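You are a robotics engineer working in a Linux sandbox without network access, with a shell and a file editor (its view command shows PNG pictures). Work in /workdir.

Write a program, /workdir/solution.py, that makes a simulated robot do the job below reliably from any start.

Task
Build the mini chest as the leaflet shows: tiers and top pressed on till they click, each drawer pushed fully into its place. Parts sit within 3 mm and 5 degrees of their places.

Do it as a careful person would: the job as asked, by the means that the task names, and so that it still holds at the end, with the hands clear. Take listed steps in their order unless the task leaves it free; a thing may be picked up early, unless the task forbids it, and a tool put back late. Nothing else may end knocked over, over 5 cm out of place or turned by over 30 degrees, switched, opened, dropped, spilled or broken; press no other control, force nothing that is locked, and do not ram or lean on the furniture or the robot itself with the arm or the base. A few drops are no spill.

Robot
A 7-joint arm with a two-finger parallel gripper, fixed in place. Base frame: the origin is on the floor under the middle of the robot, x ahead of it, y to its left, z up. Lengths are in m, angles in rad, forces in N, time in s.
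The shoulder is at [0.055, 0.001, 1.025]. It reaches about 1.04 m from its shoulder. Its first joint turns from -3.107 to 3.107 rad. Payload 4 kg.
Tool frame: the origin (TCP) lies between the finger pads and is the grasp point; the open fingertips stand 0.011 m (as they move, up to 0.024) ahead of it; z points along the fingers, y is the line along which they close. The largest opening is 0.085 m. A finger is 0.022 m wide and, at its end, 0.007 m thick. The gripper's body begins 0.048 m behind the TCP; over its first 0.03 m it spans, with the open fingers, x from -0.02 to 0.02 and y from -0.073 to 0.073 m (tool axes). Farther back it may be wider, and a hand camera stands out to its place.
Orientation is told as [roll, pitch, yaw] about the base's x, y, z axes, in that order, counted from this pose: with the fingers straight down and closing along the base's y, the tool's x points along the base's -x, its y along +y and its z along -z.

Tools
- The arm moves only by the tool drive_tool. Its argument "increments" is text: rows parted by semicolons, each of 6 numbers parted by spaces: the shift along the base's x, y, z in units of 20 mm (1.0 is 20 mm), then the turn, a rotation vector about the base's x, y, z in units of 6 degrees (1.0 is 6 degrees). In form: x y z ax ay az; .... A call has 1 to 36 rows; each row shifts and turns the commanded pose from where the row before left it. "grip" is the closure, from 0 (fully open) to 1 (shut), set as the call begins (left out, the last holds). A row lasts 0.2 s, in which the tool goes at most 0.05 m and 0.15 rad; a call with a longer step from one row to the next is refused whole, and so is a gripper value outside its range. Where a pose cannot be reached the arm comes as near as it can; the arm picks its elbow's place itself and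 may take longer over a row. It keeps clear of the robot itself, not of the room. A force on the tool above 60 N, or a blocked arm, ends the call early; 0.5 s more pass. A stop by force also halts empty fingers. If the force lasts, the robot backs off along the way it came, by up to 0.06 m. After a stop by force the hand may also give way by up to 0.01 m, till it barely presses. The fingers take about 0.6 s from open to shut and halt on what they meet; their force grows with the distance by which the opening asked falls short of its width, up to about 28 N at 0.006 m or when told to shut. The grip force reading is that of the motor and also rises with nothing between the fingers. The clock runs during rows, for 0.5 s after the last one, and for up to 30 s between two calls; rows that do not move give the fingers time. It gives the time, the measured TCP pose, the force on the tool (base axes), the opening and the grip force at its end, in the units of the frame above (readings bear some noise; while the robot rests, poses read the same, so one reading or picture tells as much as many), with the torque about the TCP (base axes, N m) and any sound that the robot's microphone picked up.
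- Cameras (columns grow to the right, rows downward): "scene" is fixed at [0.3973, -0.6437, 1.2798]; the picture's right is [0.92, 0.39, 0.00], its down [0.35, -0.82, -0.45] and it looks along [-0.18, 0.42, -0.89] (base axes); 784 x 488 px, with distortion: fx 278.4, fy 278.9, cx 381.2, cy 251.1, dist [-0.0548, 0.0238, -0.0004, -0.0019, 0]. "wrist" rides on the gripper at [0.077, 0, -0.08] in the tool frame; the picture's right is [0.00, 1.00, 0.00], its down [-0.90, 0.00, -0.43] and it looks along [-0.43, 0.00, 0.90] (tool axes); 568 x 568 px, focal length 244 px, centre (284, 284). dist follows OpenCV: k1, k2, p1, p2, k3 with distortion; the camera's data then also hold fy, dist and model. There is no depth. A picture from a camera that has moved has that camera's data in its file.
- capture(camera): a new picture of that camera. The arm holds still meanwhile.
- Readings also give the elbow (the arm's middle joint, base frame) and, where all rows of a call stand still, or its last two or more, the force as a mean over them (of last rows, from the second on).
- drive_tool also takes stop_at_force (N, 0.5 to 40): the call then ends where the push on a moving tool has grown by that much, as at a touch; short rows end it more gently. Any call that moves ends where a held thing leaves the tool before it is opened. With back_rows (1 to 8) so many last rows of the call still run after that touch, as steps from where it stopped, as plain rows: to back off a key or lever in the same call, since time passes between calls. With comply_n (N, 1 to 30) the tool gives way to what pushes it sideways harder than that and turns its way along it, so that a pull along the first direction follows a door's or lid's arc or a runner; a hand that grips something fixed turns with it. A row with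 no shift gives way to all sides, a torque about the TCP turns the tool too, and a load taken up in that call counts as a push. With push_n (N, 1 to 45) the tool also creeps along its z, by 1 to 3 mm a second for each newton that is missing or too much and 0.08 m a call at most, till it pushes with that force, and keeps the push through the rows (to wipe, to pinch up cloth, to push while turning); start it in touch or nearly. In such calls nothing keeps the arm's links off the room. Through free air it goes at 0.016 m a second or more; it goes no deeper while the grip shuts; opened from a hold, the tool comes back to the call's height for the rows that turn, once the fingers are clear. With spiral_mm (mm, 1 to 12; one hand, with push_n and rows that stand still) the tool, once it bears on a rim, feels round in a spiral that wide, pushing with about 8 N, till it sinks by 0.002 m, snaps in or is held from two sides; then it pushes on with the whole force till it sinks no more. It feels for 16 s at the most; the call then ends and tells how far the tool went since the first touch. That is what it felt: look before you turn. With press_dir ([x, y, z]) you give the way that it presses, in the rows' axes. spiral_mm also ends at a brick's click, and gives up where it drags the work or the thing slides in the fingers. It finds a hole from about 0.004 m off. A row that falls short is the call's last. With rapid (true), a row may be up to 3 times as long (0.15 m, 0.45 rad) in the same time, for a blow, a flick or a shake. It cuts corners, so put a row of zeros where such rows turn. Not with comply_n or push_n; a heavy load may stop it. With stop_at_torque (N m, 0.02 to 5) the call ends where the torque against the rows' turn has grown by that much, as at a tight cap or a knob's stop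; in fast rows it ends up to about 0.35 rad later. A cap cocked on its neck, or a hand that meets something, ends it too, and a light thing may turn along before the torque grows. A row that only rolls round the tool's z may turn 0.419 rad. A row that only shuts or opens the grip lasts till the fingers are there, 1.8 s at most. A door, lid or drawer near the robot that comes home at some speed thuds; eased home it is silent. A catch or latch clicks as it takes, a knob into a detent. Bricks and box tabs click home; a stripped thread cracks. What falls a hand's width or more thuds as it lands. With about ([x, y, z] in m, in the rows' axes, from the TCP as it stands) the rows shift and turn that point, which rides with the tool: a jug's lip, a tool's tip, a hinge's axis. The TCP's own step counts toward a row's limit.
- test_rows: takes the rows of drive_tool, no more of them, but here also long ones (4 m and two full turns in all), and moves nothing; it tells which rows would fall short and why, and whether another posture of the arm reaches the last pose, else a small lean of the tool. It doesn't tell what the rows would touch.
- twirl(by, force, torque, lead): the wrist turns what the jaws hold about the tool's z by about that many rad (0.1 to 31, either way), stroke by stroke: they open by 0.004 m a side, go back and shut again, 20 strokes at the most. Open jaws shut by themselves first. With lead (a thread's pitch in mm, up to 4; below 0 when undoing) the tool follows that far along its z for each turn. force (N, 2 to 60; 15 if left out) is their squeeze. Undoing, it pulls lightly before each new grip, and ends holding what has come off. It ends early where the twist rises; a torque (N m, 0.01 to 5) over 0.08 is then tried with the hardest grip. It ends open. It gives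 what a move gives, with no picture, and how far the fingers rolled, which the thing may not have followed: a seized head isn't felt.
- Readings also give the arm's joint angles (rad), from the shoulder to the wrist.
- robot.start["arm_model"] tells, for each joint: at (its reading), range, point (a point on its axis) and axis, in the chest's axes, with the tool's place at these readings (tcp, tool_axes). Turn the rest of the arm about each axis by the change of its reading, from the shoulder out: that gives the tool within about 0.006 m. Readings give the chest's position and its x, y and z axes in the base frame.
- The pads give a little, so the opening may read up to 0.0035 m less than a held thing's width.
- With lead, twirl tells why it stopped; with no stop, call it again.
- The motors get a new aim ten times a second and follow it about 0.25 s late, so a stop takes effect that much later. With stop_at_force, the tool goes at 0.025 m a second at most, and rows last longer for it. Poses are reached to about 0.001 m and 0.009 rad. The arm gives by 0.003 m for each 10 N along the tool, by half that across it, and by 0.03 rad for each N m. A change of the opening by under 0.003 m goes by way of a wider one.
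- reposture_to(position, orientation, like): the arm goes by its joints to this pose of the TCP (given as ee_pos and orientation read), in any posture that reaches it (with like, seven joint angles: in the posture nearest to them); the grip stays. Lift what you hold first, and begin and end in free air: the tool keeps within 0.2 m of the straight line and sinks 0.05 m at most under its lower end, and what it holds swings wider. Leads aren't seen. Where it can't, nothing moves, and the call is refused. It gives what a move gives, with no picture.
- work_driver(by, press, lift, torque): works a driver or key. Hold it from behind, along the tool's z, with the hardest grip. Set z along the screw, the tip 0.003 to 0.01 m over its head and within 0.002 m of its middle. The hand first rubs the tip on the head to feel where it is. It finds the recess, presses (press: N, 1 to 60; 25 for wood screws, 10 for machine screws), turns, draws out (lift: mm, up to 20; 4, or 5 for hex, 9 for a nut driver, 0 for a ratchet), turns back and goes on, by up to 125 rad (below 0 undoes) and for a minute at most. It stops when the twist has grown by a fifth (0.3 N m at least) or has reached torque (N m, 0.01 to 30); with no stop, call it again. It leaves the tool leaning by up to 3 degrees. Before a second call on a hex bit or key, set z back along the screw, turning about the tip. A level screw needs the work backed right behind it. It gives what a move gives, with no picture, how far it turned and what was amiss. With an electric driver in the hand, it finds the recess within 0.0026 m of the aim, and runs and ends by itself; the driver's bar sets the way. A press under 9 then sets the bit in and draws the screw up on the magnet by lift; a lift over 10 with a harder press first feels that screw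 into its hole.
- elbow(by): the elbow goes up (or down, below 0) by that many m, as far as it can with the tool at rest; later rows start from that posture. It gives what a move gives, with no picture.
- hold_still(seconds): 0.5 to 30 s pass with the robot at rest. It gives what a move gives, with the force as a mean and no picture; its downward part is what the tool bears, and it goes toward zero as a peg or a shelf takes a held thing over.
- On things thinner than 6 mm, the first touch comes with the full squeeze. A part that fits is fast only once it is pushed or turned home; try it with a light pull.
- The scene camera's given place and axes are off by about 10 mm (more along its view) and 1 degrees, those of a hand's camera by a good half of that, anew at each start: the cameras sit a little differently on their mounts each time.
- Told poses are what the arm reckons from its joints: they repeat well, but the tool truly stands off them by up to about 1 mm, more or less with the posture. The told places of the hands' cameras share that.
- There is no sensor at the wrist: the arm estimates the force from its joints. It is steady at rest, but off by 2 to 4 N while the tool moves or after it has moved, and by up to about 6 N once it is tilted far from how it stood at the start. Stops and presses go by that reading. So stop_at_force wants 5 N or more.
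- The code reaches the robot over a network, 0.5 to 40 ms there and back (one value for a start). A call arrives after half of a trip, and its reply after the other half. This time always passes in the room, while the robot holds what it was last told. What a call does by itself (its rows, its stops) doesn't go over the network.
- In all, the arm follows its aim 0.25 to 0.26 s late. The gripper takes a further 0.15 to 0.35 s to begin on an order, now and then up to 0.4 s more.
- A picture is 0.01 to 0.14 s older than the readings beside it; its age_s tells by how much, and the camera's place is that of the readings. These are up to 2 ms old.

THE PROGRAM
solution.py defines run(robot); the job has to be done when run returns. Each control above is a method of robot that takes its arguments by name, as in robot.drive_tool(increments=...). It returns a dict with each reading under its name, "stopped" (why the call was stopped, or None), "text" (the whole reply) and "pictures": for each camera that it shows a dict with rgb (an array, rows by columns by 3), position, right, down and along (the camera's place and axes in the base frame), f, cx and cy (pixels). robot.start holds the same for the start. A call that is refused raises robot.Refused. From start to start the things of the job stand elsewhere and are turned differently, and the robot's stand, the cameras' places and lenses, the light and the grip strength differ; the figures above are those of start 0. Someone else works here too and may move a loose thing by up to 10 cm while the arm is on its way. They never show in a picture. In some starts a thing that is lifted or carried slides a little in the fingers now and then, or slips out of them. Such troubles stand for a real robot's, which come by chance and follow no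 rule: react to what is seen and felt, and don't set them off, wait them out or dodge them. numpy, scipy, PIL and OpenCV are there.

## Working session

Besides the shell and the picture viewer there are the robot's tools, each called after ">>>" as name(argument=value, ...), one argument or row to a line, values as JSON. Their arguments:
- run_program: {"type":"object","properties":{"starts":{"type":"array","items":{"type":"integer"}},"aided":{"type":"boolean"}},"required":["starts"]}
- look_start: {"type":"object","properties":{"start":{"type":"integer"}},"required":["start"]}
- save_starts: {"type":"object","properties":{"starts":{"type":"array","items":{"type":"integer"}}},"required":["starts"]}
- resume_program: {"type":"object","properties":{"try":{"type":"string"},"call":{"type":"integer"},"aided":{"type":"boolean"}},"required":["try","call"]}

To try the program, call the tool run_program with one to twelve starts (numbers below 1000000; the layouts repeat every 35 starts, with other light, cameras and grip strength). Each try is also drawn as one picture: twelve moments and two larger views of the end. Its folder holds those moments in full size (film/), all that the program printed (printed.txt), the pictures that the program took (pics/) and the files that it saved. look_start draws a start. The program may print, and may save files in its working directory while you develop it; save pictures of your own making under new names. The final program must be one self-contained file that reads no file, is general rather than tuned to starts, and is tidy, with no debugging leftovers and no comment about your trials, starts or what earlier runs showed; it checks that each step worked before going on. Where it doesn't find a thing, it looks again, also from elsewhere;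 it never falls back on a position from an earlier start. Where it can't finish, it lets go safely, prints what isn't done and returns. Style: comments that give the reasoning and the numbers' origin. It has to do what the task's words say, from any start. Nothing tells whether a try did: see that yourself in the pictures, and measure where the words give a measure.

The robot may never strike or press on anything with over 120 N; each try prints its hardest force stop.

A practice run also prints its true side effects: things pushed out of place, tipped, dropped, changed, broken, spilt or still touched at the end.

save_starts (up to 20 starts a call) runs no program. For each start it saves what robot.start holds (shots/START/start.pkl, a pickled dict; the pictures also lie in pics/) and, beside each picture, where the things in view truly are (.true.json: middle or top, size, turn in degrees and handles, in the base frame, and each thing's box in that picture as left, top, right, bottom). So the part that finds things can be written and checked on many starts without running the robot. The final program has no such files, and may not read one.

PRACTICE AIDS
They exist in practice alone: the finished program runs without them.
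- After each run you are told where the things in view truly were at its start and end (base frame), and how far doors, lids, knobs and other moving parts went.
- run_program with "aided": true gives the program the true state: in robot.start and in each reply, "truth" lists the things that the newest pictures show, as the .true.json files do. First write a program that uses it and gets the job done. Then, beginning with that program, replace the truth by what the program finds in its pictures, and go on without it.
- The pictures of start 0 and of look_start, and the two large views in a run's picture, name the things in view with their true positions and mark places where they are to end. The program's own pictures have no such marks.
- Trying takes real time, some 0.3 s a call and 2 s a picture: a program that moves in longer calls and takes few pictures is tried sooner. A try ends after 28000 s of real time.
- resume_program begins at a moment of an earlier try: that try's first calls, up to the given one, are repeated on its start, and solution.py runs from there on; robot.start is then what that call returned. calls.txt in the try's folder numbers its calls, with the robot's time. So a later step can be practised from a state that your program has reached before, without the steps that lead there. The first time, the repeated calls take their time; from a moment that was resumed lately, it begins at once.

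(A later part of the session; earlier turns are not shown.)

```bash
cd /workdir; for d in runs/038_*; do echo == $d; grep -E "PRINT|DROP|TRUTH|Error|HEARD" $d/log.txt | sed 's/array//g; s/TRUTH after drop//' | cut -c1-130 | head -50; done
```

```text
== runs/038_start35
  94.2 HEARD snap
 117.1 PRINT teal tier: the teal tier slipped out of the fingers
 143.9 HEARD snap
 170.9 HEARD snap
 206.5 HEARD snap
 279.0 DROP yellow drawer (-31.7 -100.8 19.8 | -0.1 -0.0 -0.6)
 285.3  [(([326.,  66.,  16.]), 0), (([ -31., -108.,   16.]), 0)]
 285.3 PRINT left drawer of row 1: the yellow drawer slipped out of the fingers
 355.0 DROP white drawer (28.9 -89.0 19.0 | -0.2 -0.0 -0.5)
 361.3  [(([ 30., -97.,  20.]), 6), (([ 411., -193.,   13.]), 7)]
 361.3 PRINT right drawer of row 1: the white drawer slipped out of the fingers
 441.5 DROP orange drawer (-31.2 -70.7 59.1 | 0.0 -0.3 -0.0)
 447.8  [(([-32., -79.,  68.]), 9), (([ 312., -140.,   16.]), 0)]
 447.8 PRINT left drawer of row 2: the orange drawer slipped out of the fingers
 515.1 PRINT right drawer of row 2: the yellow drawer does not sit in the fingers as it was taken
 536.7 PRINT right drawer of row 2: the yellow drawer lies otherwise than it seemed
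 546.7 PRINT right drawer of row 2: the yellow drawer lies otherwise than it seemed
 576.9 DROP yellow drawer (29.2 -100.0 59.4 | -0.3 -0.3 0.2)
 583.4  [(([  30., -111.,   16.]), 0), (([-30.,  -7.,  33.]), 0)]
 583.4 PRINT right drawer of row 2: the yellow drawer slipped out of the fingers
 652.1 DROP white drawer (-30.8 -88.6 99.4 | -0.1 -0.1 -0.4)
 658.9  [(([30., -6., 33.]), 0), (([ -33., -104.,   16.]), 0)]
 658.9 PRINT left drawer of row 3: the white drawer slipped out of the fingers
 726.4 DROP orange drawer (29.4 -88.6 99.0 | -0.2 -0.1 -0.4)
 733.0  [(([-30.,  -6.,  73.]), 0), (([ 28., -99.,  33.]), 30)]
 733.0 PRINT right drawer of row 3: the orange drawer slipped out of the fingers
 798.9 PRINT The chest is built.
== runs/038_start42
  81.9 HEARD snap
 124.1 HEARD snap
 153.9 HEARD snap
 194.6 HEARD snap
 268.5 DROP yellow drawer (-29.6 -101.1 19.7 | -0.4 -0.0 0.2)
 275.0  [(([ -29., -108.,   15.]), 0), (([-302., -201.,   15.]), 0)]
 275.0 PRINT left drawer of row 1: the yellow drawer slipped out of the fingers
 369.5 DROP white drawer (30.4 -89.1 18.4 | 0.2 -0.0 -0.3)
 376.1  [(([-168., -192.,   15.]), 0), (([ 30., -98.,  19.]), 6)]
 376.1 PRINT right drawer of row 1: the white drawer slipped out of the fingers
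 457.6 DROP orange drawer (-30.0 -70.7 59.2 | -0.3 0.0 0.2)
 464.1  [(([-30., -78.,  67.]), 9), (([  75., -229.,   14.]), 15)]
 464.1 PRINT left drawer of row 2: the orange drawer slipped out of the fingers
 516.6 HEARD pop
 524.5 HEARD snap
 531.7 HEARD pop
 545.7 DROP orange drawer (-28.9 -103.4 58.9 | -0.1 -0.1 0.2)
 552.0  [(([-28., -22.,  73.]), 0), (([ -28., -118.,   15.]), 0)]
 552.0 PRINT left drawer of row 2: the orange drawer slipped out of the fingers
 674.3 PRINT left drawer of row 2: the orange drawer does not go into its bay
 695.4 PRINT left drawer of row 2: no grip reaches the orange drawer
 720.8 PRINT left drawer of row 2: the orange drawer is not where it was
 738.0 PRINT left drawer of row 2: no grip reaches the orange drawer
 756.5 PRINT left drawer of row 2: no grip reaches the orange drawer
 779.2 PRINT left drawer of row 2: the orange drawer lies otherwise than it seemed
 779.2 PRINT left drawer of row 2: no grip reaches the orange drawer
 789.5 PRINT left drawer of row 2: the orange drawer lies otherwise than it seemed
 798.2 PRINT left drawer of row 2: no grip reaches the orange drawer
 818.8 PRINT left drawer of row 2: the orange drawer is not where it was
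 824.1 PRINT Not done: left drawer of row 2, right drawer of row 2, left drawer of row 3, right drawer of row 3, last check
```

```bash
cd /workdir; wc -l src/*.py; cat dev/build.sh; cat src/a_head.py
```

```text
  271 src/a_head.py
  406 src/b_vision.py
  169 src/c_arm.py
  259 src/d_bench.py
  657 src/e_job.py
 1762 total
#!/bin/bash
cd /workdir; if [ "$1" = final ]; then cat src/*.py > solution.py; else cat src/*.py dev/hook.py $2 > solution.py; fi; python3 -m py_compile solution.py && wc -l solution.py
"""Builds the mini chest: three tiers and the top on the plinth, then six drawers.

Every part is found by its colour and measured by fitting a model of its edges to
pictures of the hand camera, which is first calibrated on the plinth. A part is
measured again in the fingers just before it goes into its place, so neither a
crooked grip nor a slide on the way matters. Grips and paths are chosen by testing
a model of the hand against everything that has been seen.

Poses are 4 x 4 matrices. A part's frame has its origin in the middle of its
underside, x to the right as seen from its front, y to its back and z up.
"""

import contextlib
import copy
import itertools
from collections import namedtuple
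from functools import lru_cache

import cv2
import numpy as np
from scipy.optimize import least_squares
from scipy.spatial import ConvexHull
from scipy.spatial.transform import Rotation

MM = 0.001
DEG = np.pi / 180

# The leaflet, from the bottom up: each tier with its left and its right drawer.
LEAFLET = (("purple", "yellow", "white"),
           ("teal", "orange", "yellow"),
           ("pink", "white", "orange"))


class Trouble(Exception):
    """A step did not go as it should; the message says what was seen or felt."""


# ---------------------------------------------------------------------------
# Poses
# ---------------------------------------------------------------------------

def pose(rotation=np.eye(3), origin=(0, 0, 0)):
    T = np.eye(4)
    T[:3, :3], T[:3, 3] = rotation, origin
    return T


def shift(x=0.0, y=0.0, z=0.0):
    return pose(origin=(x, y, z))


def turn(axes, angles):
    return pose(Rotation.from_euler(axes, angles).as_matrix())


def inverse(T):
    return pose(T[:3, :3].T, -T[:3, :3].T @ T[:3, 3])


def apply(T, points):
    return points @ T[:3, :3].T + T[:3, 3]


def nudge(six):
    """The pose for a shift and a rotation vector."""
    return pose(Rotation.from_rotvec(six[3:]).as_matrix(), six[:3])


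def offset(A, B):
    """Shift and rotation vector that lead from A to B, in A's axes."""
    D = inverse(A) @ B
    return np.r_[D[:3, 3], Rotation.from_matrix(D[:3, :3]).as_rotvec()]


def raised(T, height):
    return shift(z=height) @ T


def wrap(angle):
    return (angle + np.pi) % (2 * np.pi) - np.pi


def spread(x, y, z, roll, pitch, yaw):
    """How far a pose may be off, given in mm and degrees."""
    return np.r_[np.array([x, y, z]) * MM, np.array([roll, pitch, yaw]) * DEG]


FINGERS_DOWN = pose(np.diag([-1.0, 1.0, -1.0]))
HALF_TURN = turn("z", np.pi)


def pointing(heading, lean=0.0):
    """Fingers down but leaning towards `heading`; the camera rides on the other side."""
    return turn("ZY", (heading, -lean)) @ FINGERS_DOWN


# ---------------------------------------------------------------------------
# The parts. Sizes are in mm, as measured in close pictures from several sides.
# ---------------------------------------------------------------------------

# A colour is a line in the plane (log R/G, log B/G): from washed out by glare to
# deep in shade, as read from white-balanced pictures of each part.
TINTS = {"board": ((-0.14, 0.18), (-0.20, 0.26)), "wood": ((0.12, -0.25), (0.18, -0.35)),
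         "white": ((-0.05, 0.02), (0.05, -0.10)), "yellow": ((0.07, -0.45), (0.25, -1.80)),
         "orange": ((0.28, -0.22), (0.78, -1.50)), "purple": ((0.06, 0.24), (0.33, 0.80)),
         "teal": ((-0.30, -0.02), (-1.60, -0.10)), "pink": ((0.16, 0.07), (0.85, 0.19))}
COLOURS = list(TINTS)

TABLE_HEIGHT = 0.73  # a table's usual height; it only aims the first look
PLINTH_HEIGHT, TIER_HEIGHT, PEG_HEIGHT = 14 * MM, 40 * MM, 6 * MM
HALF_DEPTH = 45 * MM       # from the middle of the chest to its face
BAY_X = 30.25 * MM         # middle of a bay, which is 55.5 mm wide for a drawer of 54
BAY_FLOOR = 3 * MM         # a bay is 32 mm high for a drawer of 30
DRAWER_HALF = 42.5 * MM    # half a drawer's length without its knob
DRAWER_HOME = -1.5 * MM    # y of a drawer that touches the back wall
KNOB = np.array([0, -53.5, 18]) * MM  # middle of the knob's face


def boxes(*rows):
    """Rows of (x0, x1, y0, y1, z0, z1) in mm, as an array [box, low or high, axis]."""
    return np.array(rows, float).reshape(-1, 3, 2).transpose(0, 2, 1) * MM


def corners(box):
    return np.array(list(itertools.product(*box.T)))


def skin(solid, step):
    """Points all over the faces of some boxes."""
    points = []
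    for low, high in solid:
        axes = [np.linspace(a, b, int(np.ceil((b - a) / step)) + 1) for a, b in zip(low, high)]
        grid = np.stack(np.meshgrid(*axes), -1).reshape(-1, 3)
        points.append(grid[((grid == low) | (grid == high)).any(1)])
    return np.concatenate(points)


def box_edges(solid, step=4 * MM):
    """Points on the outer edges of a union of boxes, and the edges' directions."""
    points, along = [], []
    for box, axis in itertools.product(solid, range(3)):
        length = box[1, axis] - box[0, axis]
        count = max(1, int(length / step))
        run = np.outer((np.arange(count) + 0.5) / count * length, np.eye(3)[axis])
        for corner in corners(box):
            if corner[axis] == box[0, axis]:
                points.append(corner + run)
                along += [axis] * count
    points, along = np.concatenate(points), np.array(along)
    # On an outer edge just one of the four quarters around it is filled.
    first, second = np.eye(3)[(along + 1) % 3], np.eye(3)[(along + 2) % 3]
    filled = 0
    for a, b in itertools.product((-1e-4, 1e-4), repeat=2):
        probe = (points + a * first + b * second)[:, None]
        filled += ((probe > solid[:, 0]) & (probe < solid[:, 1])).all(2).any(1)
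    keep = np.nonzero(filled == 1)[0]
    keep = keep[np.unique(np.round(points[keep] / 2e-3), axis=0, return_index=True)[1]]
    return points[keep], np.eye(3)[along[keep]]


class Shape:
    """Coloured boxes, and points on the edges that pictures show of them."""

    def __init__(self, solid, tints, points, along):
        self.solid, self.tints, self.points, self.along = solid, tints, points, along
        self.bounds = np.array([solid[:, 0].min(0), solid[:, 1].max(0)])
        tips = np.concatenate([corners(box) for box in solid])
        self.tips = tips[ConvexHull(tips).vertices]
        self.skin = skin(self.bounds[None], 8 * MM)

    @classmethod
    def of(cls, colour, walls, extras=(), rings=()):
        """`extras` only hide things; `rings` are round edges (y, z, radius) about y."""
        points, along = box_edges(boxes(*walls))
        angles = np.arange(0, 360, 15) * DEG
        cos, sin = np.cos(angles), np.sin(angles)
        for y, z, radius in rings:
            ring = np.c_[radius * cos, np.full_like(cos, y), z + radius * sin] * MM
            points, along = np.r_[points, ring], np.r_[along, np.c_[-sin, 0 * cos, cos]]
        solid = boxes(*walls, *extras)
        return cls(solid, np.full(len(solid), COLOURS.index(colour)), points, along)

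    def joined(self, other, origin=np.zeros(3)):
        return Shape(np.r_[self.solid, other.solid + origin], np.r_[self.tints, other.tints],
                     np.r_[self.points, other.points + origin], np.r_[self.along, other.along])


def pegs(z):
    return [(x - 2.5, x + 2.5, y - 2.5, y + 2.5, z, z + 6) for x in (-63, 63) for y in (-34, 34)]


def frame(height, floor):
    """What a tier and the top share: two sides, the divider, the back and the floor."""
    return [(-68, -58, -45, 45, 0, height), (58, 68, -45, 45, 0, height),
            (-2.5, 2.5, -45, 45, 0, height), (-68, 68, 41, 45, 0, height),
            (-68, 68, -45, 45, 0, floor)]


@lru_cache
def shape_of(kind, colour):
    if kind == "tier":
        return Shape.of(colour, frame(40, 3) + [(-68, 68, -45, -37, 35, 40)], pegs(40))
    if kind == "top":
        return Shape.of(colour, frame(18, 4) + [(-68, 68, -45, -41, 0, 18)])
    walls = [(-27, -24, -42.5, 42.5, 0, 30), (24, 27, -42.5, 42.5, 0, 30),
             (-27, 27, -42.5, -39.5, 0, 30), (-27, 27, 39.5, 42.5, 0, 30),
             (-27, 27, -42.5, 42.5, 0, 3)]
    knob = [(-a, a, -53.4, -48.5, 18 - b, 18 + b) for a, b in ((6, 2), (4.5, 4.5), (2, 6))]
    return Shape.of(colour, walls, knob + [(-3, 3, -48.5, -42.5, 15, 21)],
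                    rings=((-52.7, 18, 6.4), (-48.5, 18, 6.4)))


PLINTH = Shape.of("white", [(-68, 68, -45, 45, 0, 14)], pegs(14))
# Four wooden rails hold the plinth on the board, with half a millimetre of play.
JIG = Shape.of("wood", [(-54, 54, -52, -45.5, 0, 9), (-54, 54, 45.5, 52, 0, 9),
                        (-75, -68.5, -30, 30, 0, 9), (68.5, 75, -30, 30, 0, 9)])
# The board around the jig that it carries, and the table 9 mm below.
BOARD, TABLE = boxes((-380, 380, -220, 100, -9, 0), (-900, 900, -900, 900, -99, -9))
# The leaflet is an A3 sheet on a stand that leans it back. The box leaves room for the
# error of its measured place.
SHEET_HALF, SHEET_LEAN = 210 * MM, turn("x", -29 * DEG)
SHEET_BOX = boxes((-220, 220, -5, 200, -50, 310))[0]


class Part:
    """A part of the kit. `pose` is where it was last seen, `sure` whether that still holds."""

    def __init__(self, kind, colour):
        self.kind, self.colour = kind, colour
        self.shape = shape_of(kind, colour)
        self.pose, self.sure, self.fallen = None, False, False
        self.seen_in, self.sharpness = None, 0.0  # the view that gave the pose, and how near and whole

    def __str__(self):
        return f"{self.colour} {self.kind}"


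# ---------------------------------------------------------------------------
# The hand, in tool axes, from the robot's data and side views of it
# ---------------------------------------------------------------------------

MAX_GAP = 85 * MM


def tip_ahead(gap):
    """The fingertips swing on links of 57 mm: 24 mm ahead of the TCP shut, 11 mm open."""
    return 24 * MM - 57 * MM * (1 - np.sqrt(1 - ((gap / 2 - 5 * MM) / (57 * MM)) ** 2))


def finger_boxes(gap):
    """Tip, pad, knuckle and links of the finger on the +y side."""
    h, t = gap / 2 / MM, tip_ahead(gap) / MM
    return boxes((-11, 11, h, h + 8, t - 8, t), (-11, 11, h, h + 13, t - 37, t - 8),
                 (-20, 20, h, h + 29, t - 52, t - 37), (-20, 20, h - 8, max(50, h + 31), -50, t - 52))


HAND_BODY = boxes((-20, 20, -73, 73, -100, -48),    # the gripper's flat body
                  (-38, 38, -25, 25, -260, -98),    # its round base and the wrist,
                  (-25, 25, -38, 38, -260, -98),    # as two crossed boxes
                  (35, 100, -18, 18, -118, -78),    # the camera on its stalk
                  (30, 72, -47, 47, -170, -134),    # the wrist's sensor bar
                  (-58, -30, -22, 22, -120, -80))   # the box opposite the camera
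BODY_SKIN = skin(HAND_BODY, 13 * MM)


@lru_cache
def hand_skin(gap):
    finger = skin(finger_boxes(gap), 6 * MM)
    return np.r_[finger, finger * (1, -1, 1), BODY_SKIN]
```

```bash
cd /workdir; cat src/b_vision.py
```

```text
# ---------------------------------------------------------------------------
# Seeing
# ---------------------------------------------------------------------------

def camera_pose(picture):
    axes = np.array([picture["right"], picture["down"], picture["along"]]).T
    return pose(Rotation.from_matrix(axes).as_matrix(), picture["position"])


def tints_of(rgb):
    """For each pixel (log R/G, log B/G), and the log of its brightest channel."""
    logs = np.log(cv2.GaussianBlur(rgb.astype(np.float32), (0, 0), 0.9) + 4)
    return logs[..., [0, 2]] - logs[..., [1]], logs.max(2)


def white_balance(rgb):
    """How far light and camera shift all tints: the shift that finds most of both board and wood."""
    tint, brightness = tints_of(rgb)
    sample = tint[brightness > np.log(55)]
    bins = np.arange(-0.25, 0.251, 0.01)
    board, wood = (cv2.GaussianBlur(np.histogram2d(*(sample - np.mean(TINTS[colour], 0)).T, bins)[0], (0, 0), 2)
                   for colour in ("board", "wood"))
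    return bins[np.array(np.unravel_index((board * np.sqrt(wood)).argmax(), board.shape))] + 0.005


def colour_shares(rgb, balance):
    """For each pixel, how surely it has each of COLOURS."""
    tint, brightness = tints_of(rgb)
    # Highlights clip towards pure white under any light, so the balance fades out in them.
    tint -= np.clip((np.log(260) - brightness[..., None]) / 0.25, 0, 1) * balance.astype(np.float32)
    shares = []
    for start, end in np.array(list(TINTS.values()), np.float32):
        line = end - start
        part = np.clip((tint - start) @ line / (line @ line), 0, 1)
        miss = tint - start - part[..., None] * line
        # Tints scatter by about 0.05, the deeper ones more: little light is left in a channel.
        width = 0.05 + 0.07 * part * np.linalg.norm(line)
        shares.append(np.exp(-0.5 * (miss[..., 0] ** 2 + miss[..., 1] ** 2) / width ** 2))
    shares = np.stack(shares, -1)
    return shares / (shares.sum(-1, keepdims=True) + 0.002)


class View:
    """A picture with its camera's pose; for the hand camera, also what the hand hides."""

    def __init__(self, picture, camera, tool=None, gap=None, balance=None):
        self.picture, self.tool, self.gap = picture, tool, gap
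        self.balance = white_balance(picture["rgb"]) if balance is None else balance
        self.image = cv2.GaussianBlur(picture["rgb"].astype(np.float32), (0, 0), 0.6)
        self.shares = colour_shares(picture["rgb"], self.balance)
        self.focus = np.array([picture["f"], picture.get("fy", picture["f"])])
        # The given centre counts from the picture's corner, not from the first pixel's middle.
        self.centre = np.array([picture["cx"], picture["cy"]]) - 0.5
        self.place(camera)

    def place(self, camera):
        self.camera = camera
        self.covered = np.zeros(self.image.shape[:2], np.uint8)
        if self.tool is None:
            return
        finger = finger_boxes(self.gap)
        links = np.r_[corners(finger[2]), corners(boxes((-20, 20, 4, 70, -76, -62))[0])]
        pieces = [corners(finger[0]), corners(finger[1]), links]
        pieces += [piece * (1, -1, 1) for piece in pieces]
        pieces.append(corners(boxes((-19, 19, -36, 36, -80, -55))[0]))
        for piece in pieces:
            hull = cv2.convexHull(self.pixels(apply(self.tool, piece)).round().astype(np.int32))
            cv2.fillConvexPoly(self.covered, hull, 1)
        self.covered = cv2.dilate(self.covered, np.ones((7, 7)))

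    def pixels(self, points):
        """Lens distortion is left out: only the scene camera has it, and that only aims the hand."""
        local = apply(inverse(self.camera), points)
        return local[:, :2] / np.maximum(local[:, 2:], 5 * MM) * self.focus + self.centre

    def shows(self, pixels):
        rows, columns = self.covered.shape
        inside = ((pixels > 3) & (pixels < (columns - 4, rows - 4))).all(1)
        u, v = pixels[inside].round().astype(int).T
        inside[inside] = self.covered[v, u] == 0
        return inside

    def share(self, pixels, tints):
        rows, columns = self.covered.shape
        u = np.clip(pixels[..., 0].round().astype(int), 0, columns - 1)
        v = np.clip(pixels[..., 1].round().astype(int), 0, rows - 1)
        return self.shares[v, u, tints]

    def allows(self, pixels, tints):
        """Like share, but more lenient: glare and blur make any colour look like wood or white."""
        pale = self.share(pixels, COLOURS.index("wood")) + self.share(pixels, COLOURS.index("white"))
        coloured = np.asarray(tints) > COLOURS.index("white")
        return self.share(pixels, tints) + 0.6 * coloured * pale

    def plan(self, colour, grid, height):
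        """The colour's share at the points of a level grid (x, y) at this height."""
        flat = grid.reshape(-1, 2)
        pixels = self.pixels(np.c_[flat, np.full(len(flat), height)])
        return (self.share(pixels, COLOURS.index(colour)) * self.shows(pixels)).reshape(grid.shape[:2])


def cast(solid, eye, rays):
    """Where each ray first meets a box: in ray lengths (or inf), the box, the face's axis."""
    rays = np.where(np.abs(rays) < 1e-9, 1e-9, rays)[:, None]
    low, high = (solid[:, 0] - eye) / rays, (solid[:, 1] - eye) / rays
    near = np.minimum(low, high)
    enter, leave = near.max(2), np.maximum(low, high).min(2)
    enter[(enter >= leave) | (leave < 0)] = np.inf
    rows, box = np.arange(len(rays)), enter.argmin(1)
    return enter[rows, box], box, near[rows, box].argmax(1)


class Edges:
    """A shape's edges as one view should show them, and the picture's edges near each.

    For every visible point of the shape, `found` holds the offsets in pixels, along
    `normals`, of the best few edges, and `merit` how well each agrees with the model.
    """

    def __init__(self, view, shape, T, others, reach):
        to_camera = inverse(view.camera) @ T
        eye = inverse(to_camera)[:3, 3]
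        facing = cast(shape.solid, eye, shape.points - eye)[0] > 0.997
        points, along = shape.points[facing], shape.along[facing]
        world = apply(T, points)
        pixels = view.pixels(world)
        seen = view.shows(pixels)
        for solid, place in others:
            back = inverse(place)
            there = apply(back, view.camera[:3, 3])
            seen &= cast(solid, there, apply(back, world) - there)[0] > 0.98
        self.visible = seen.sum() / max(len(seen), 1)
        self.points, self.pixels = points[seen], pixels[seen]
        tangents = view.pixels(apply(T, self.points + 1e-4 * along[seen])) - self.pixels
        tangents /= np.linalg.norm(tangents, axis=1, keepdims=True) + 1e-12
        self.normals = tangents[:, ::-1] * (-1, 1)

        # How far each edge moves along its normal for a small shift or turn of the shape.
        local = apply(to_camera, self.points)
        slope = self.normals * view.focus / local[:, 2:]
        slope = np.c_[slope, -(slope * local[:, :2]).sum(1) / local[:, 2]] @ to_camera[:3, :3]
        self.jacobian = np.c_[slope, np.cross(self.points, slope)]

        self.found, self.merit = np.zeros((2, len(self.points), 4))
        if len(self.points):
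            sides = [self._side(view, shape, T, eye, to_camera, step) for step in (-1.2, 1.2)]
            self._search(view, tangents, sides, reach)

    def _side(self, view, shape, T, eye, to_camera, step):
        """What the model has beside each edge: its colour (-1 for nothing), and if it faces up."""
        plane = (self.pixels + step * self.normals - view.centre) / view.focus
        rays = np.c_[plane, np.ones(len(plane))] @ to_camera[:3, :3]
        distance, box, axis = cast(shape.solid, eye, rays)
        hit = np.isfinite(distance)
        return np.where(hit, shape.tints[box], -1), hit & (np.abs(T[2, axis]) > 0.8)

    def _search(self, view, tangents, sides, reach):
        steps = np.arange(-reach - 1, reach + 1.01, 0.5)
        line = self.pixels[:, None] + steps[:, None] * self.normals[:, None]
        profile = sum(cv2.remap(view.image, (line + k * tangents[:, None]).astype(np.float32), None,
                                cv2.INTER_CUBIC, borderMode=cv2.BORDER_REPLICATE) for k in (-1.5, 0, 1.5)) / 3
        change = profile[:, 2:] - profile[:, :-2]
        size = np.linalg.norm(change, axis=2)
        before, here, after = size[:, :-2], size[:, 1:-1], size[:, 2:]
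        place = steps[2:-2] + 0.25 * (before - after) / np.minimum(before - 2 * here + after, -1e-6)
        # Grain makes steps of about 2 grey levels; from 6 on an edge is real.
        merit = here ** 2 / (here ** 2 + 6 ** 2) * ((here > before) & (here >= after))
        (tint_a, up_a), (tint_b, up_b) = sides
        own = np.maximum(tint_a, tint_b)
        for tint, step in ((tint_a, -1.5), (tint_b, 1.5)):
            beside = line[:, 2:-2] + step * self.normals[:, None]
            merit *= np.where(tint[:, None] < 0, 1 - 0.5 * view.share(beside, own[:, None]),
                              0.25 + 0.75 * view.allows(beside, tint[:, None]))
        # Light comes from above: within one colour, a rim is brighter than the wall beside it.
        expected = (up_b.astype(int) - up_a) * (tint_a == tint_b)
        merit *= np.where(change[:, 1:-1].sum(2) * expected[:, None] < 0, 0.4, 1)
        best = np.argsort(-merit, axis=1)[:, :4]
        self.merit = np.take_along_axis(merit, best, 1)
        self.found = np.where(self.merit > 0, np.take_along_axis(place, best, 1), 0)

    def nearest(self, width):
        """For each point the offset of the edge that suits it best, and that edge's weight."""
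        weight = self.merit * np.exp(-0.5 * (self.found / width) ** 2)
        rows, best = np.arange(len(weight)), weight.argmax(1)
        return self.found[rows, best], weight[rows, best]


Fit = namedtuple("Fit", "pose quality visible")
# Quality is the edges' mean merit. A true fit has 0.65 to 0.9 (the dull plinth from 0.45),
# a chance fit about 0.3, and one that lies half on the true thing up to 0.6.
GOOD_FIT, SURE_FIT = 0.42, 0.62


def rough_fit(edges, start, scatter):
    """The small motion that lays most edges on edges of the picture (cross-entropy search).

    Walls are a few pixels thick, so plain descent would catch on a neighbouring edge.
    """
    rng = np.random.default_rng(0)
    keep = rng.permutation(len(edges.points))[:220]
    jacobian, found, merit = edges.jacobian[keep], edges.found[keep], edges.merit[keep]
    bins = np.arange(-40, 40.1, 0.5)
    mean, covariance = np.zeros(6), np.diag(scatter ** 2)
    for _ in range(8):
        trials = rng.multivariate_normal(mean, covariance, 900, check_valid="ignore")
        moves = trials @ jacobian.T
        width = np.clip(0.4 * moves.std(0).mean(), 0.7, 3)
        table = (merit[..., None] * np.exp(-0.5 * ((bins - found[..., None]) / width) ** 2)).max(1)
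        index = np.clip(((moves - bins[0]) * 2).round().astype(int), 0, len(bins) - 1)
        score = table[np.arange(len(keep)), index].mean(1) - 0.004 * (((start + trials) / scatter) ** 2).sum(1)
        elite = trials[np.argsort(-score)[:45]]
        mean, covariance = elite.mean(0), 1.5 * np.cov(elite.T)
    return mean


def fit(view, shape, guess, scatter, others=(), rounds=2):
    """The shape's pose near `guess`, which may be off by about `scatter` (one sigma)."""
    T = guess
    for _ in range(rounds):
        edges = Edges(view, shape, T, others, 3)
        if len(edges.points) < 20:
            return Fit(guess, 0.0, 0.0)
        reach = np.clip(2 * np.linalg.norm(edges.jacobian * scatter, axis=1).mean(), 4, 36)
        T = T @ nudge(rough_fit(Edges(view, shape, T, others, int(reach)), offset(guess, T), scatter))
    for width in (1.5, 1.0, 0.7, 0.7):
        edges = Edges(view, shape, T, others, 3)
        if len(edges.points) < 20:
            return Fit(guess, 0.0, 0.0)
        found, weight = edges.nearest(width)
        # Neighbouring points err together, so each counts as good to a whole pixel only.
        weighted = edges.jacobian.T * weight
        T = T @ nudge(np.linalg.solve(weighted @ edges.jacobian + np.diag(scatter ** -2.0),
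                                      weighted @ found - offset(guess, T) / scatter ** 2))
    return Fit(T, edges.nearest(1.0)[1].mean(), edges.visible)


def level_grid(middle, half, cell):
    steps = np.arange(-half, half, cell)
    return np.stack(np.meshgrid(steps, steps), -1) + middle[:2]


def footprints(view, shape, colour, height, most):
    """Upright poses at this height where the colour fills the shape's outline, best first."""
    cell = 3 * MM
    grid = level_grid(view.camera[:3, 3], min(0.48, 1.6 * (view.camera[2, 3] - height)), cell)
    # A point is under the part only if both it and the point above it look like the part.
    tall = shape.points[:, 2].max()
    under = np.minimum(view.plan(colour, grid, height + 3 * MM), view.plan(colour, grid, height + tall - 3 * MM))
    under = under.astype(np.float32)
    if under.sum() * cell ** 2 < 0.001:
        return []
    half = shape.bounds[1, :2]
    around = level_grid(np.full(2, cell / 2), 32.5 * cell, cell)
    yaws, scores = np.arange(0, 180, 10) * DEG, []
    for yaw in yaws:
        beyond = (np.abs(around @ turn("z", yaw)[:2, :2]) - half).max(2)
        inside, ring = beyond < 0, (beyond > 2 * MM) & (beyond < 10 * MM)
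        scores.append(cv2.filter2D(under, -1, (inside / inside.sum() - 0.7 * ring / ring.sum()).astype(np.float32)))
    score, which = np.max(scores, 0), np.argmax(scores, 0)
    poses = []
    while len(poses) < most and score.max() > 0.25:
        at = np.unravel_index(score.argmax(), score.shape)
        poses.append(shift(*grid[at], height) @ turn("z", yaws[which[at]]))
        score[np.linalg.norm(grid - grid[at], axis=2) < 1.3 * half.min()] = 0
    return poses


ANY_TURNS = Rotation.random(5000, random_state=0).as_matrix()  # some 10 degrees apart


def silhouettes(view, shape, colour, known, most):
    """For each patch of the colour, poses any way up in which the shape has that patch's outline.

    An outline is told by how far it extends in each of 24 directions. `known` are the
    corners of things that explain a patch already.
    """
    ways = np.array([np.cos(np.arange(0, 360, 15) * DEG), np.sin(np.arange(0, 360, 15) * DEG)])
    middle = shape.bounds.mean(0)
    tips = (shape.tips - middle) @ ANY_TURNS.transpose(0, 2, 1)
    mask = ((view.shares[..., COLOURS.index(colour)] > 0.4) & (view.covered == 0)).astype(np.uint8)
    for thing in known:
        cv2.fillConvexPoly(mask, cv2.convexHull(view.pixels(thing).round().astype(np.int32)), 0)
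    mask = cv2.morphologyEx(mask, cv2.MORPH_OPEN, np.ones((5, 5)))
    for contour in cv2.findContours(mask, cv2.RETR_EXTERNAL, cv2.CHAIN_APPROX_SIMPLE)[0]:
        if cv2.contourArea(contour) < 400:  # a drawer's end from 0.45 m
            continue
        seen = ((contour[:, 0] - view.centre) / view.focus @ ways).max(0)
        ray, depth = np.tile([0.0, 0.0, 1.0], (len(tips), 1)), np.full((len(tips), 1), 0.4)
        for _ in range(5):
            local = tips + (ray * depth)[:, None]
            extent = (local[..., :2] / local[..., 2:] @ ways).max(1)
            ray[:, :2] += 2 * (seen - extent) @ ways.T / len(seen)
            depth = np.clip(depth * extent.mean(1, keepdims=True) / seen.mean(), 0.1, 1)
        order, poses = np.argsort((seen - extent).std(1)), []
        while len(poses) < most:
            best = order[0]
            poses.append(view.camera @ pose(ANY_TURNS[best], ray[best] * depth[best]) @ shift(*-middle))
            # The trace of one turn against another is 1 + 2 cos(the angle between them).
            order = order[(ANY_TURNS[order] * ANY_TURNS[best]).sum((1, 2)) < 1 + 2 * np.cos(20 * DEG)]
        yield poses


def filling(view, shape, T, others):
    """How much of what the shape covers at this pose has its colour."""
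    around = view.pixels(apply(T, corners(shape.bounds)))
    low, high = np.clip([around.min(0), around.max(0)], 0, view.covered.shape[::-1])
    pixels = np.stack(np.meshgrid(*np.linspace(low, high, 40).T), -1).reshape(-1, 2)
    pixels = pixels[view.shows(pixels)]
    rays = np.c_[(pixels - view.centre) / view.focus, np.ones(len(pixels))]

    def depth(solid, place):
        back = inverse(place) @ view.camera
        return cast(solid, back[:3, 3], rays @ back[:3, :3].T)[0]

    covers = depth(shape.solid, T) < np.min([np.full(len(rays), np.inf), *[depth(*other) for other in others]], 0)
    return view.allows(pixels[covers], shape.tints[0]).sum() / max(covers.sum(), 1)


def support(view, shape, T, others=()):
    """Unlike a fit's quality this grows with the number of edges, so it tells between unlike poses."""
    # An edge that is not there still finds a merit of about 0.35 by chance.
    return (Edges(view, shape, T, others, 3).nearest(1.0)[1] - 0.35).sum() / len(shape.points)


def right_way_round(view, shape, found, others, axes):
    """The fit or one of its half turns about these axes, which have nearly the same outline.

    A tier tells its front by its rail, a drawer by its knob, and both their top by the inner edges.
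    """
    middle = shift(z=shape.points[:, 2].max() / 2)
    for axis in axes:
        flip = middle @ turn(axis, np.pi) @ inverse(middle)
        turned = fit(view, shape, found.pose @ flip, spread(2, 2, 1, 0.5, 0.5, 1), others, rounds=1)
        # The body fits either way round, so each way is credited with the better of the two fits.
        ahead = max(support(view, shape, T, others) for T in (found.pose, turned.pose @ flip))
        behind = max(support(view, shape, T, others) for T in (turned.pose, found.pose @ flip))
        # A knob that shows is worth 0.01 or more; with much less, the view cannot tell.
        if behind > ahead + 0.003:
            found = turned
    return found


def plinth_in(view, guesses):
    """The best fit of the plinth in its jig. Its front is the long side towards the robot."""
    fits = [fit(view, PLINTH.joined(JIG), guess, spread(7, 7, 10, 1.2, 1.2, 4)) for guess in guesses]
    best = max(fits, key=lambda found: found.quality * found.visible, default=Fit(np.eye(4), 0.0, 0.0))
    return best if best.pose[:2, 1] @ best.pose[:2, 3] > 0 else best._replace(pose=best.pose @ HALF_TURN)


def leaflet_in(views, jig):
    """The leaflet's pose behind the board, at which it is white inside its outline only; or None."""
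    def outline(margin):
        # The foot, and the sides as far up as the table is behind them.
        foot = [(x, 0, -margin) for x in np.linspace(-0.2, 0.2, 21)]
        return foot + [(side * (SHEET_HALF + margin), 0, z) for side in (-1, 1) for z in np.linspace(0.01, 0.1, 10)]

    marks = np.array([outline(side * 3 * MM) + outline(side * 10 * MM) for side in (-1, 1)])
    feet = np.array(list(itertools.product(range(-100, 101, 4), range(100, 201, 4), [-9]))) * MM
    least, best = 25, None  # about the marks along a third of the outline
    for yaw in np.arange(-10, 11) * DEG:
        stance = turn("z", yaw) @ SHEET_LEAN
        points = apply(jig, apply(stance, marks) + feet[:, None, None])
        score = 0
        for view in views:
            pixels = view.pixels(points.reshape(-1, 3))
            white = view.share(pixels, COLOURS.index("white")).reshape(points.shape[:3])
            score += ((white[:, 0] - white[:, 1]) * view.shows(pixels).reshape(white.shape).all(1)).sum(1)
        if score.max() > least:
            least, best = score.max(), jig @ shift(*feet[score.argmax()]) @ stance
    return best


def calibrate(views, poses, mount, plinth):
    """The camera's mount and the plinth's pose that explain all views of it together.

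    `poses` are the plinth's poses as fitted in each view alone. Also gives the median
    miss in pixels.
    """
    for width in (1.0, 1.0, 0.7):
        marks = []
        for view, seen_at in zip(views, poses):
            edges = Edges(view, PLINTH, seen_at, [(JIG.solid, seen_at)], 3)
            found, weight = edges.nearest(width)
            marks.append((view, edges.points, edges.pixels + found[:, None] * edges.normals,
                          edges.normals, np.sqrt(weight)))

        def misses(x):
            result = []
            for view, points, pixels, normals, weight in marks:
                local = apply(inverse(view.tool @ mount @ nudge(x[:6])) @ plinth @ nudge(x[6:]), points)
                model = local[:, :2] / local[:, 2:] * view.focus + view.centre
                result.append(((model - pixels) * normals).sum(1) * weight)
            return np.concatenate(result)

        # The board is level, which leaves the plinth its place and its heading.
        def level(x):
            return np.r_[x[:9], 0, 0, x[9]]

        result = least_squares(lambda x: misses(level(x)), np.zeros(10), loss="soft_l1", f_scale=0.3, x_scale=1e-3)
        mount, plinth = mount @ nudge(result.x[:6]), plinth @ nudge(level(result.x)[6:])
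        for view in views:
            view.place(view.tool @ mount)
        poses = [plinth] * len(views)
    return mount, plinth, np.median(np.abs(result.fun))
```

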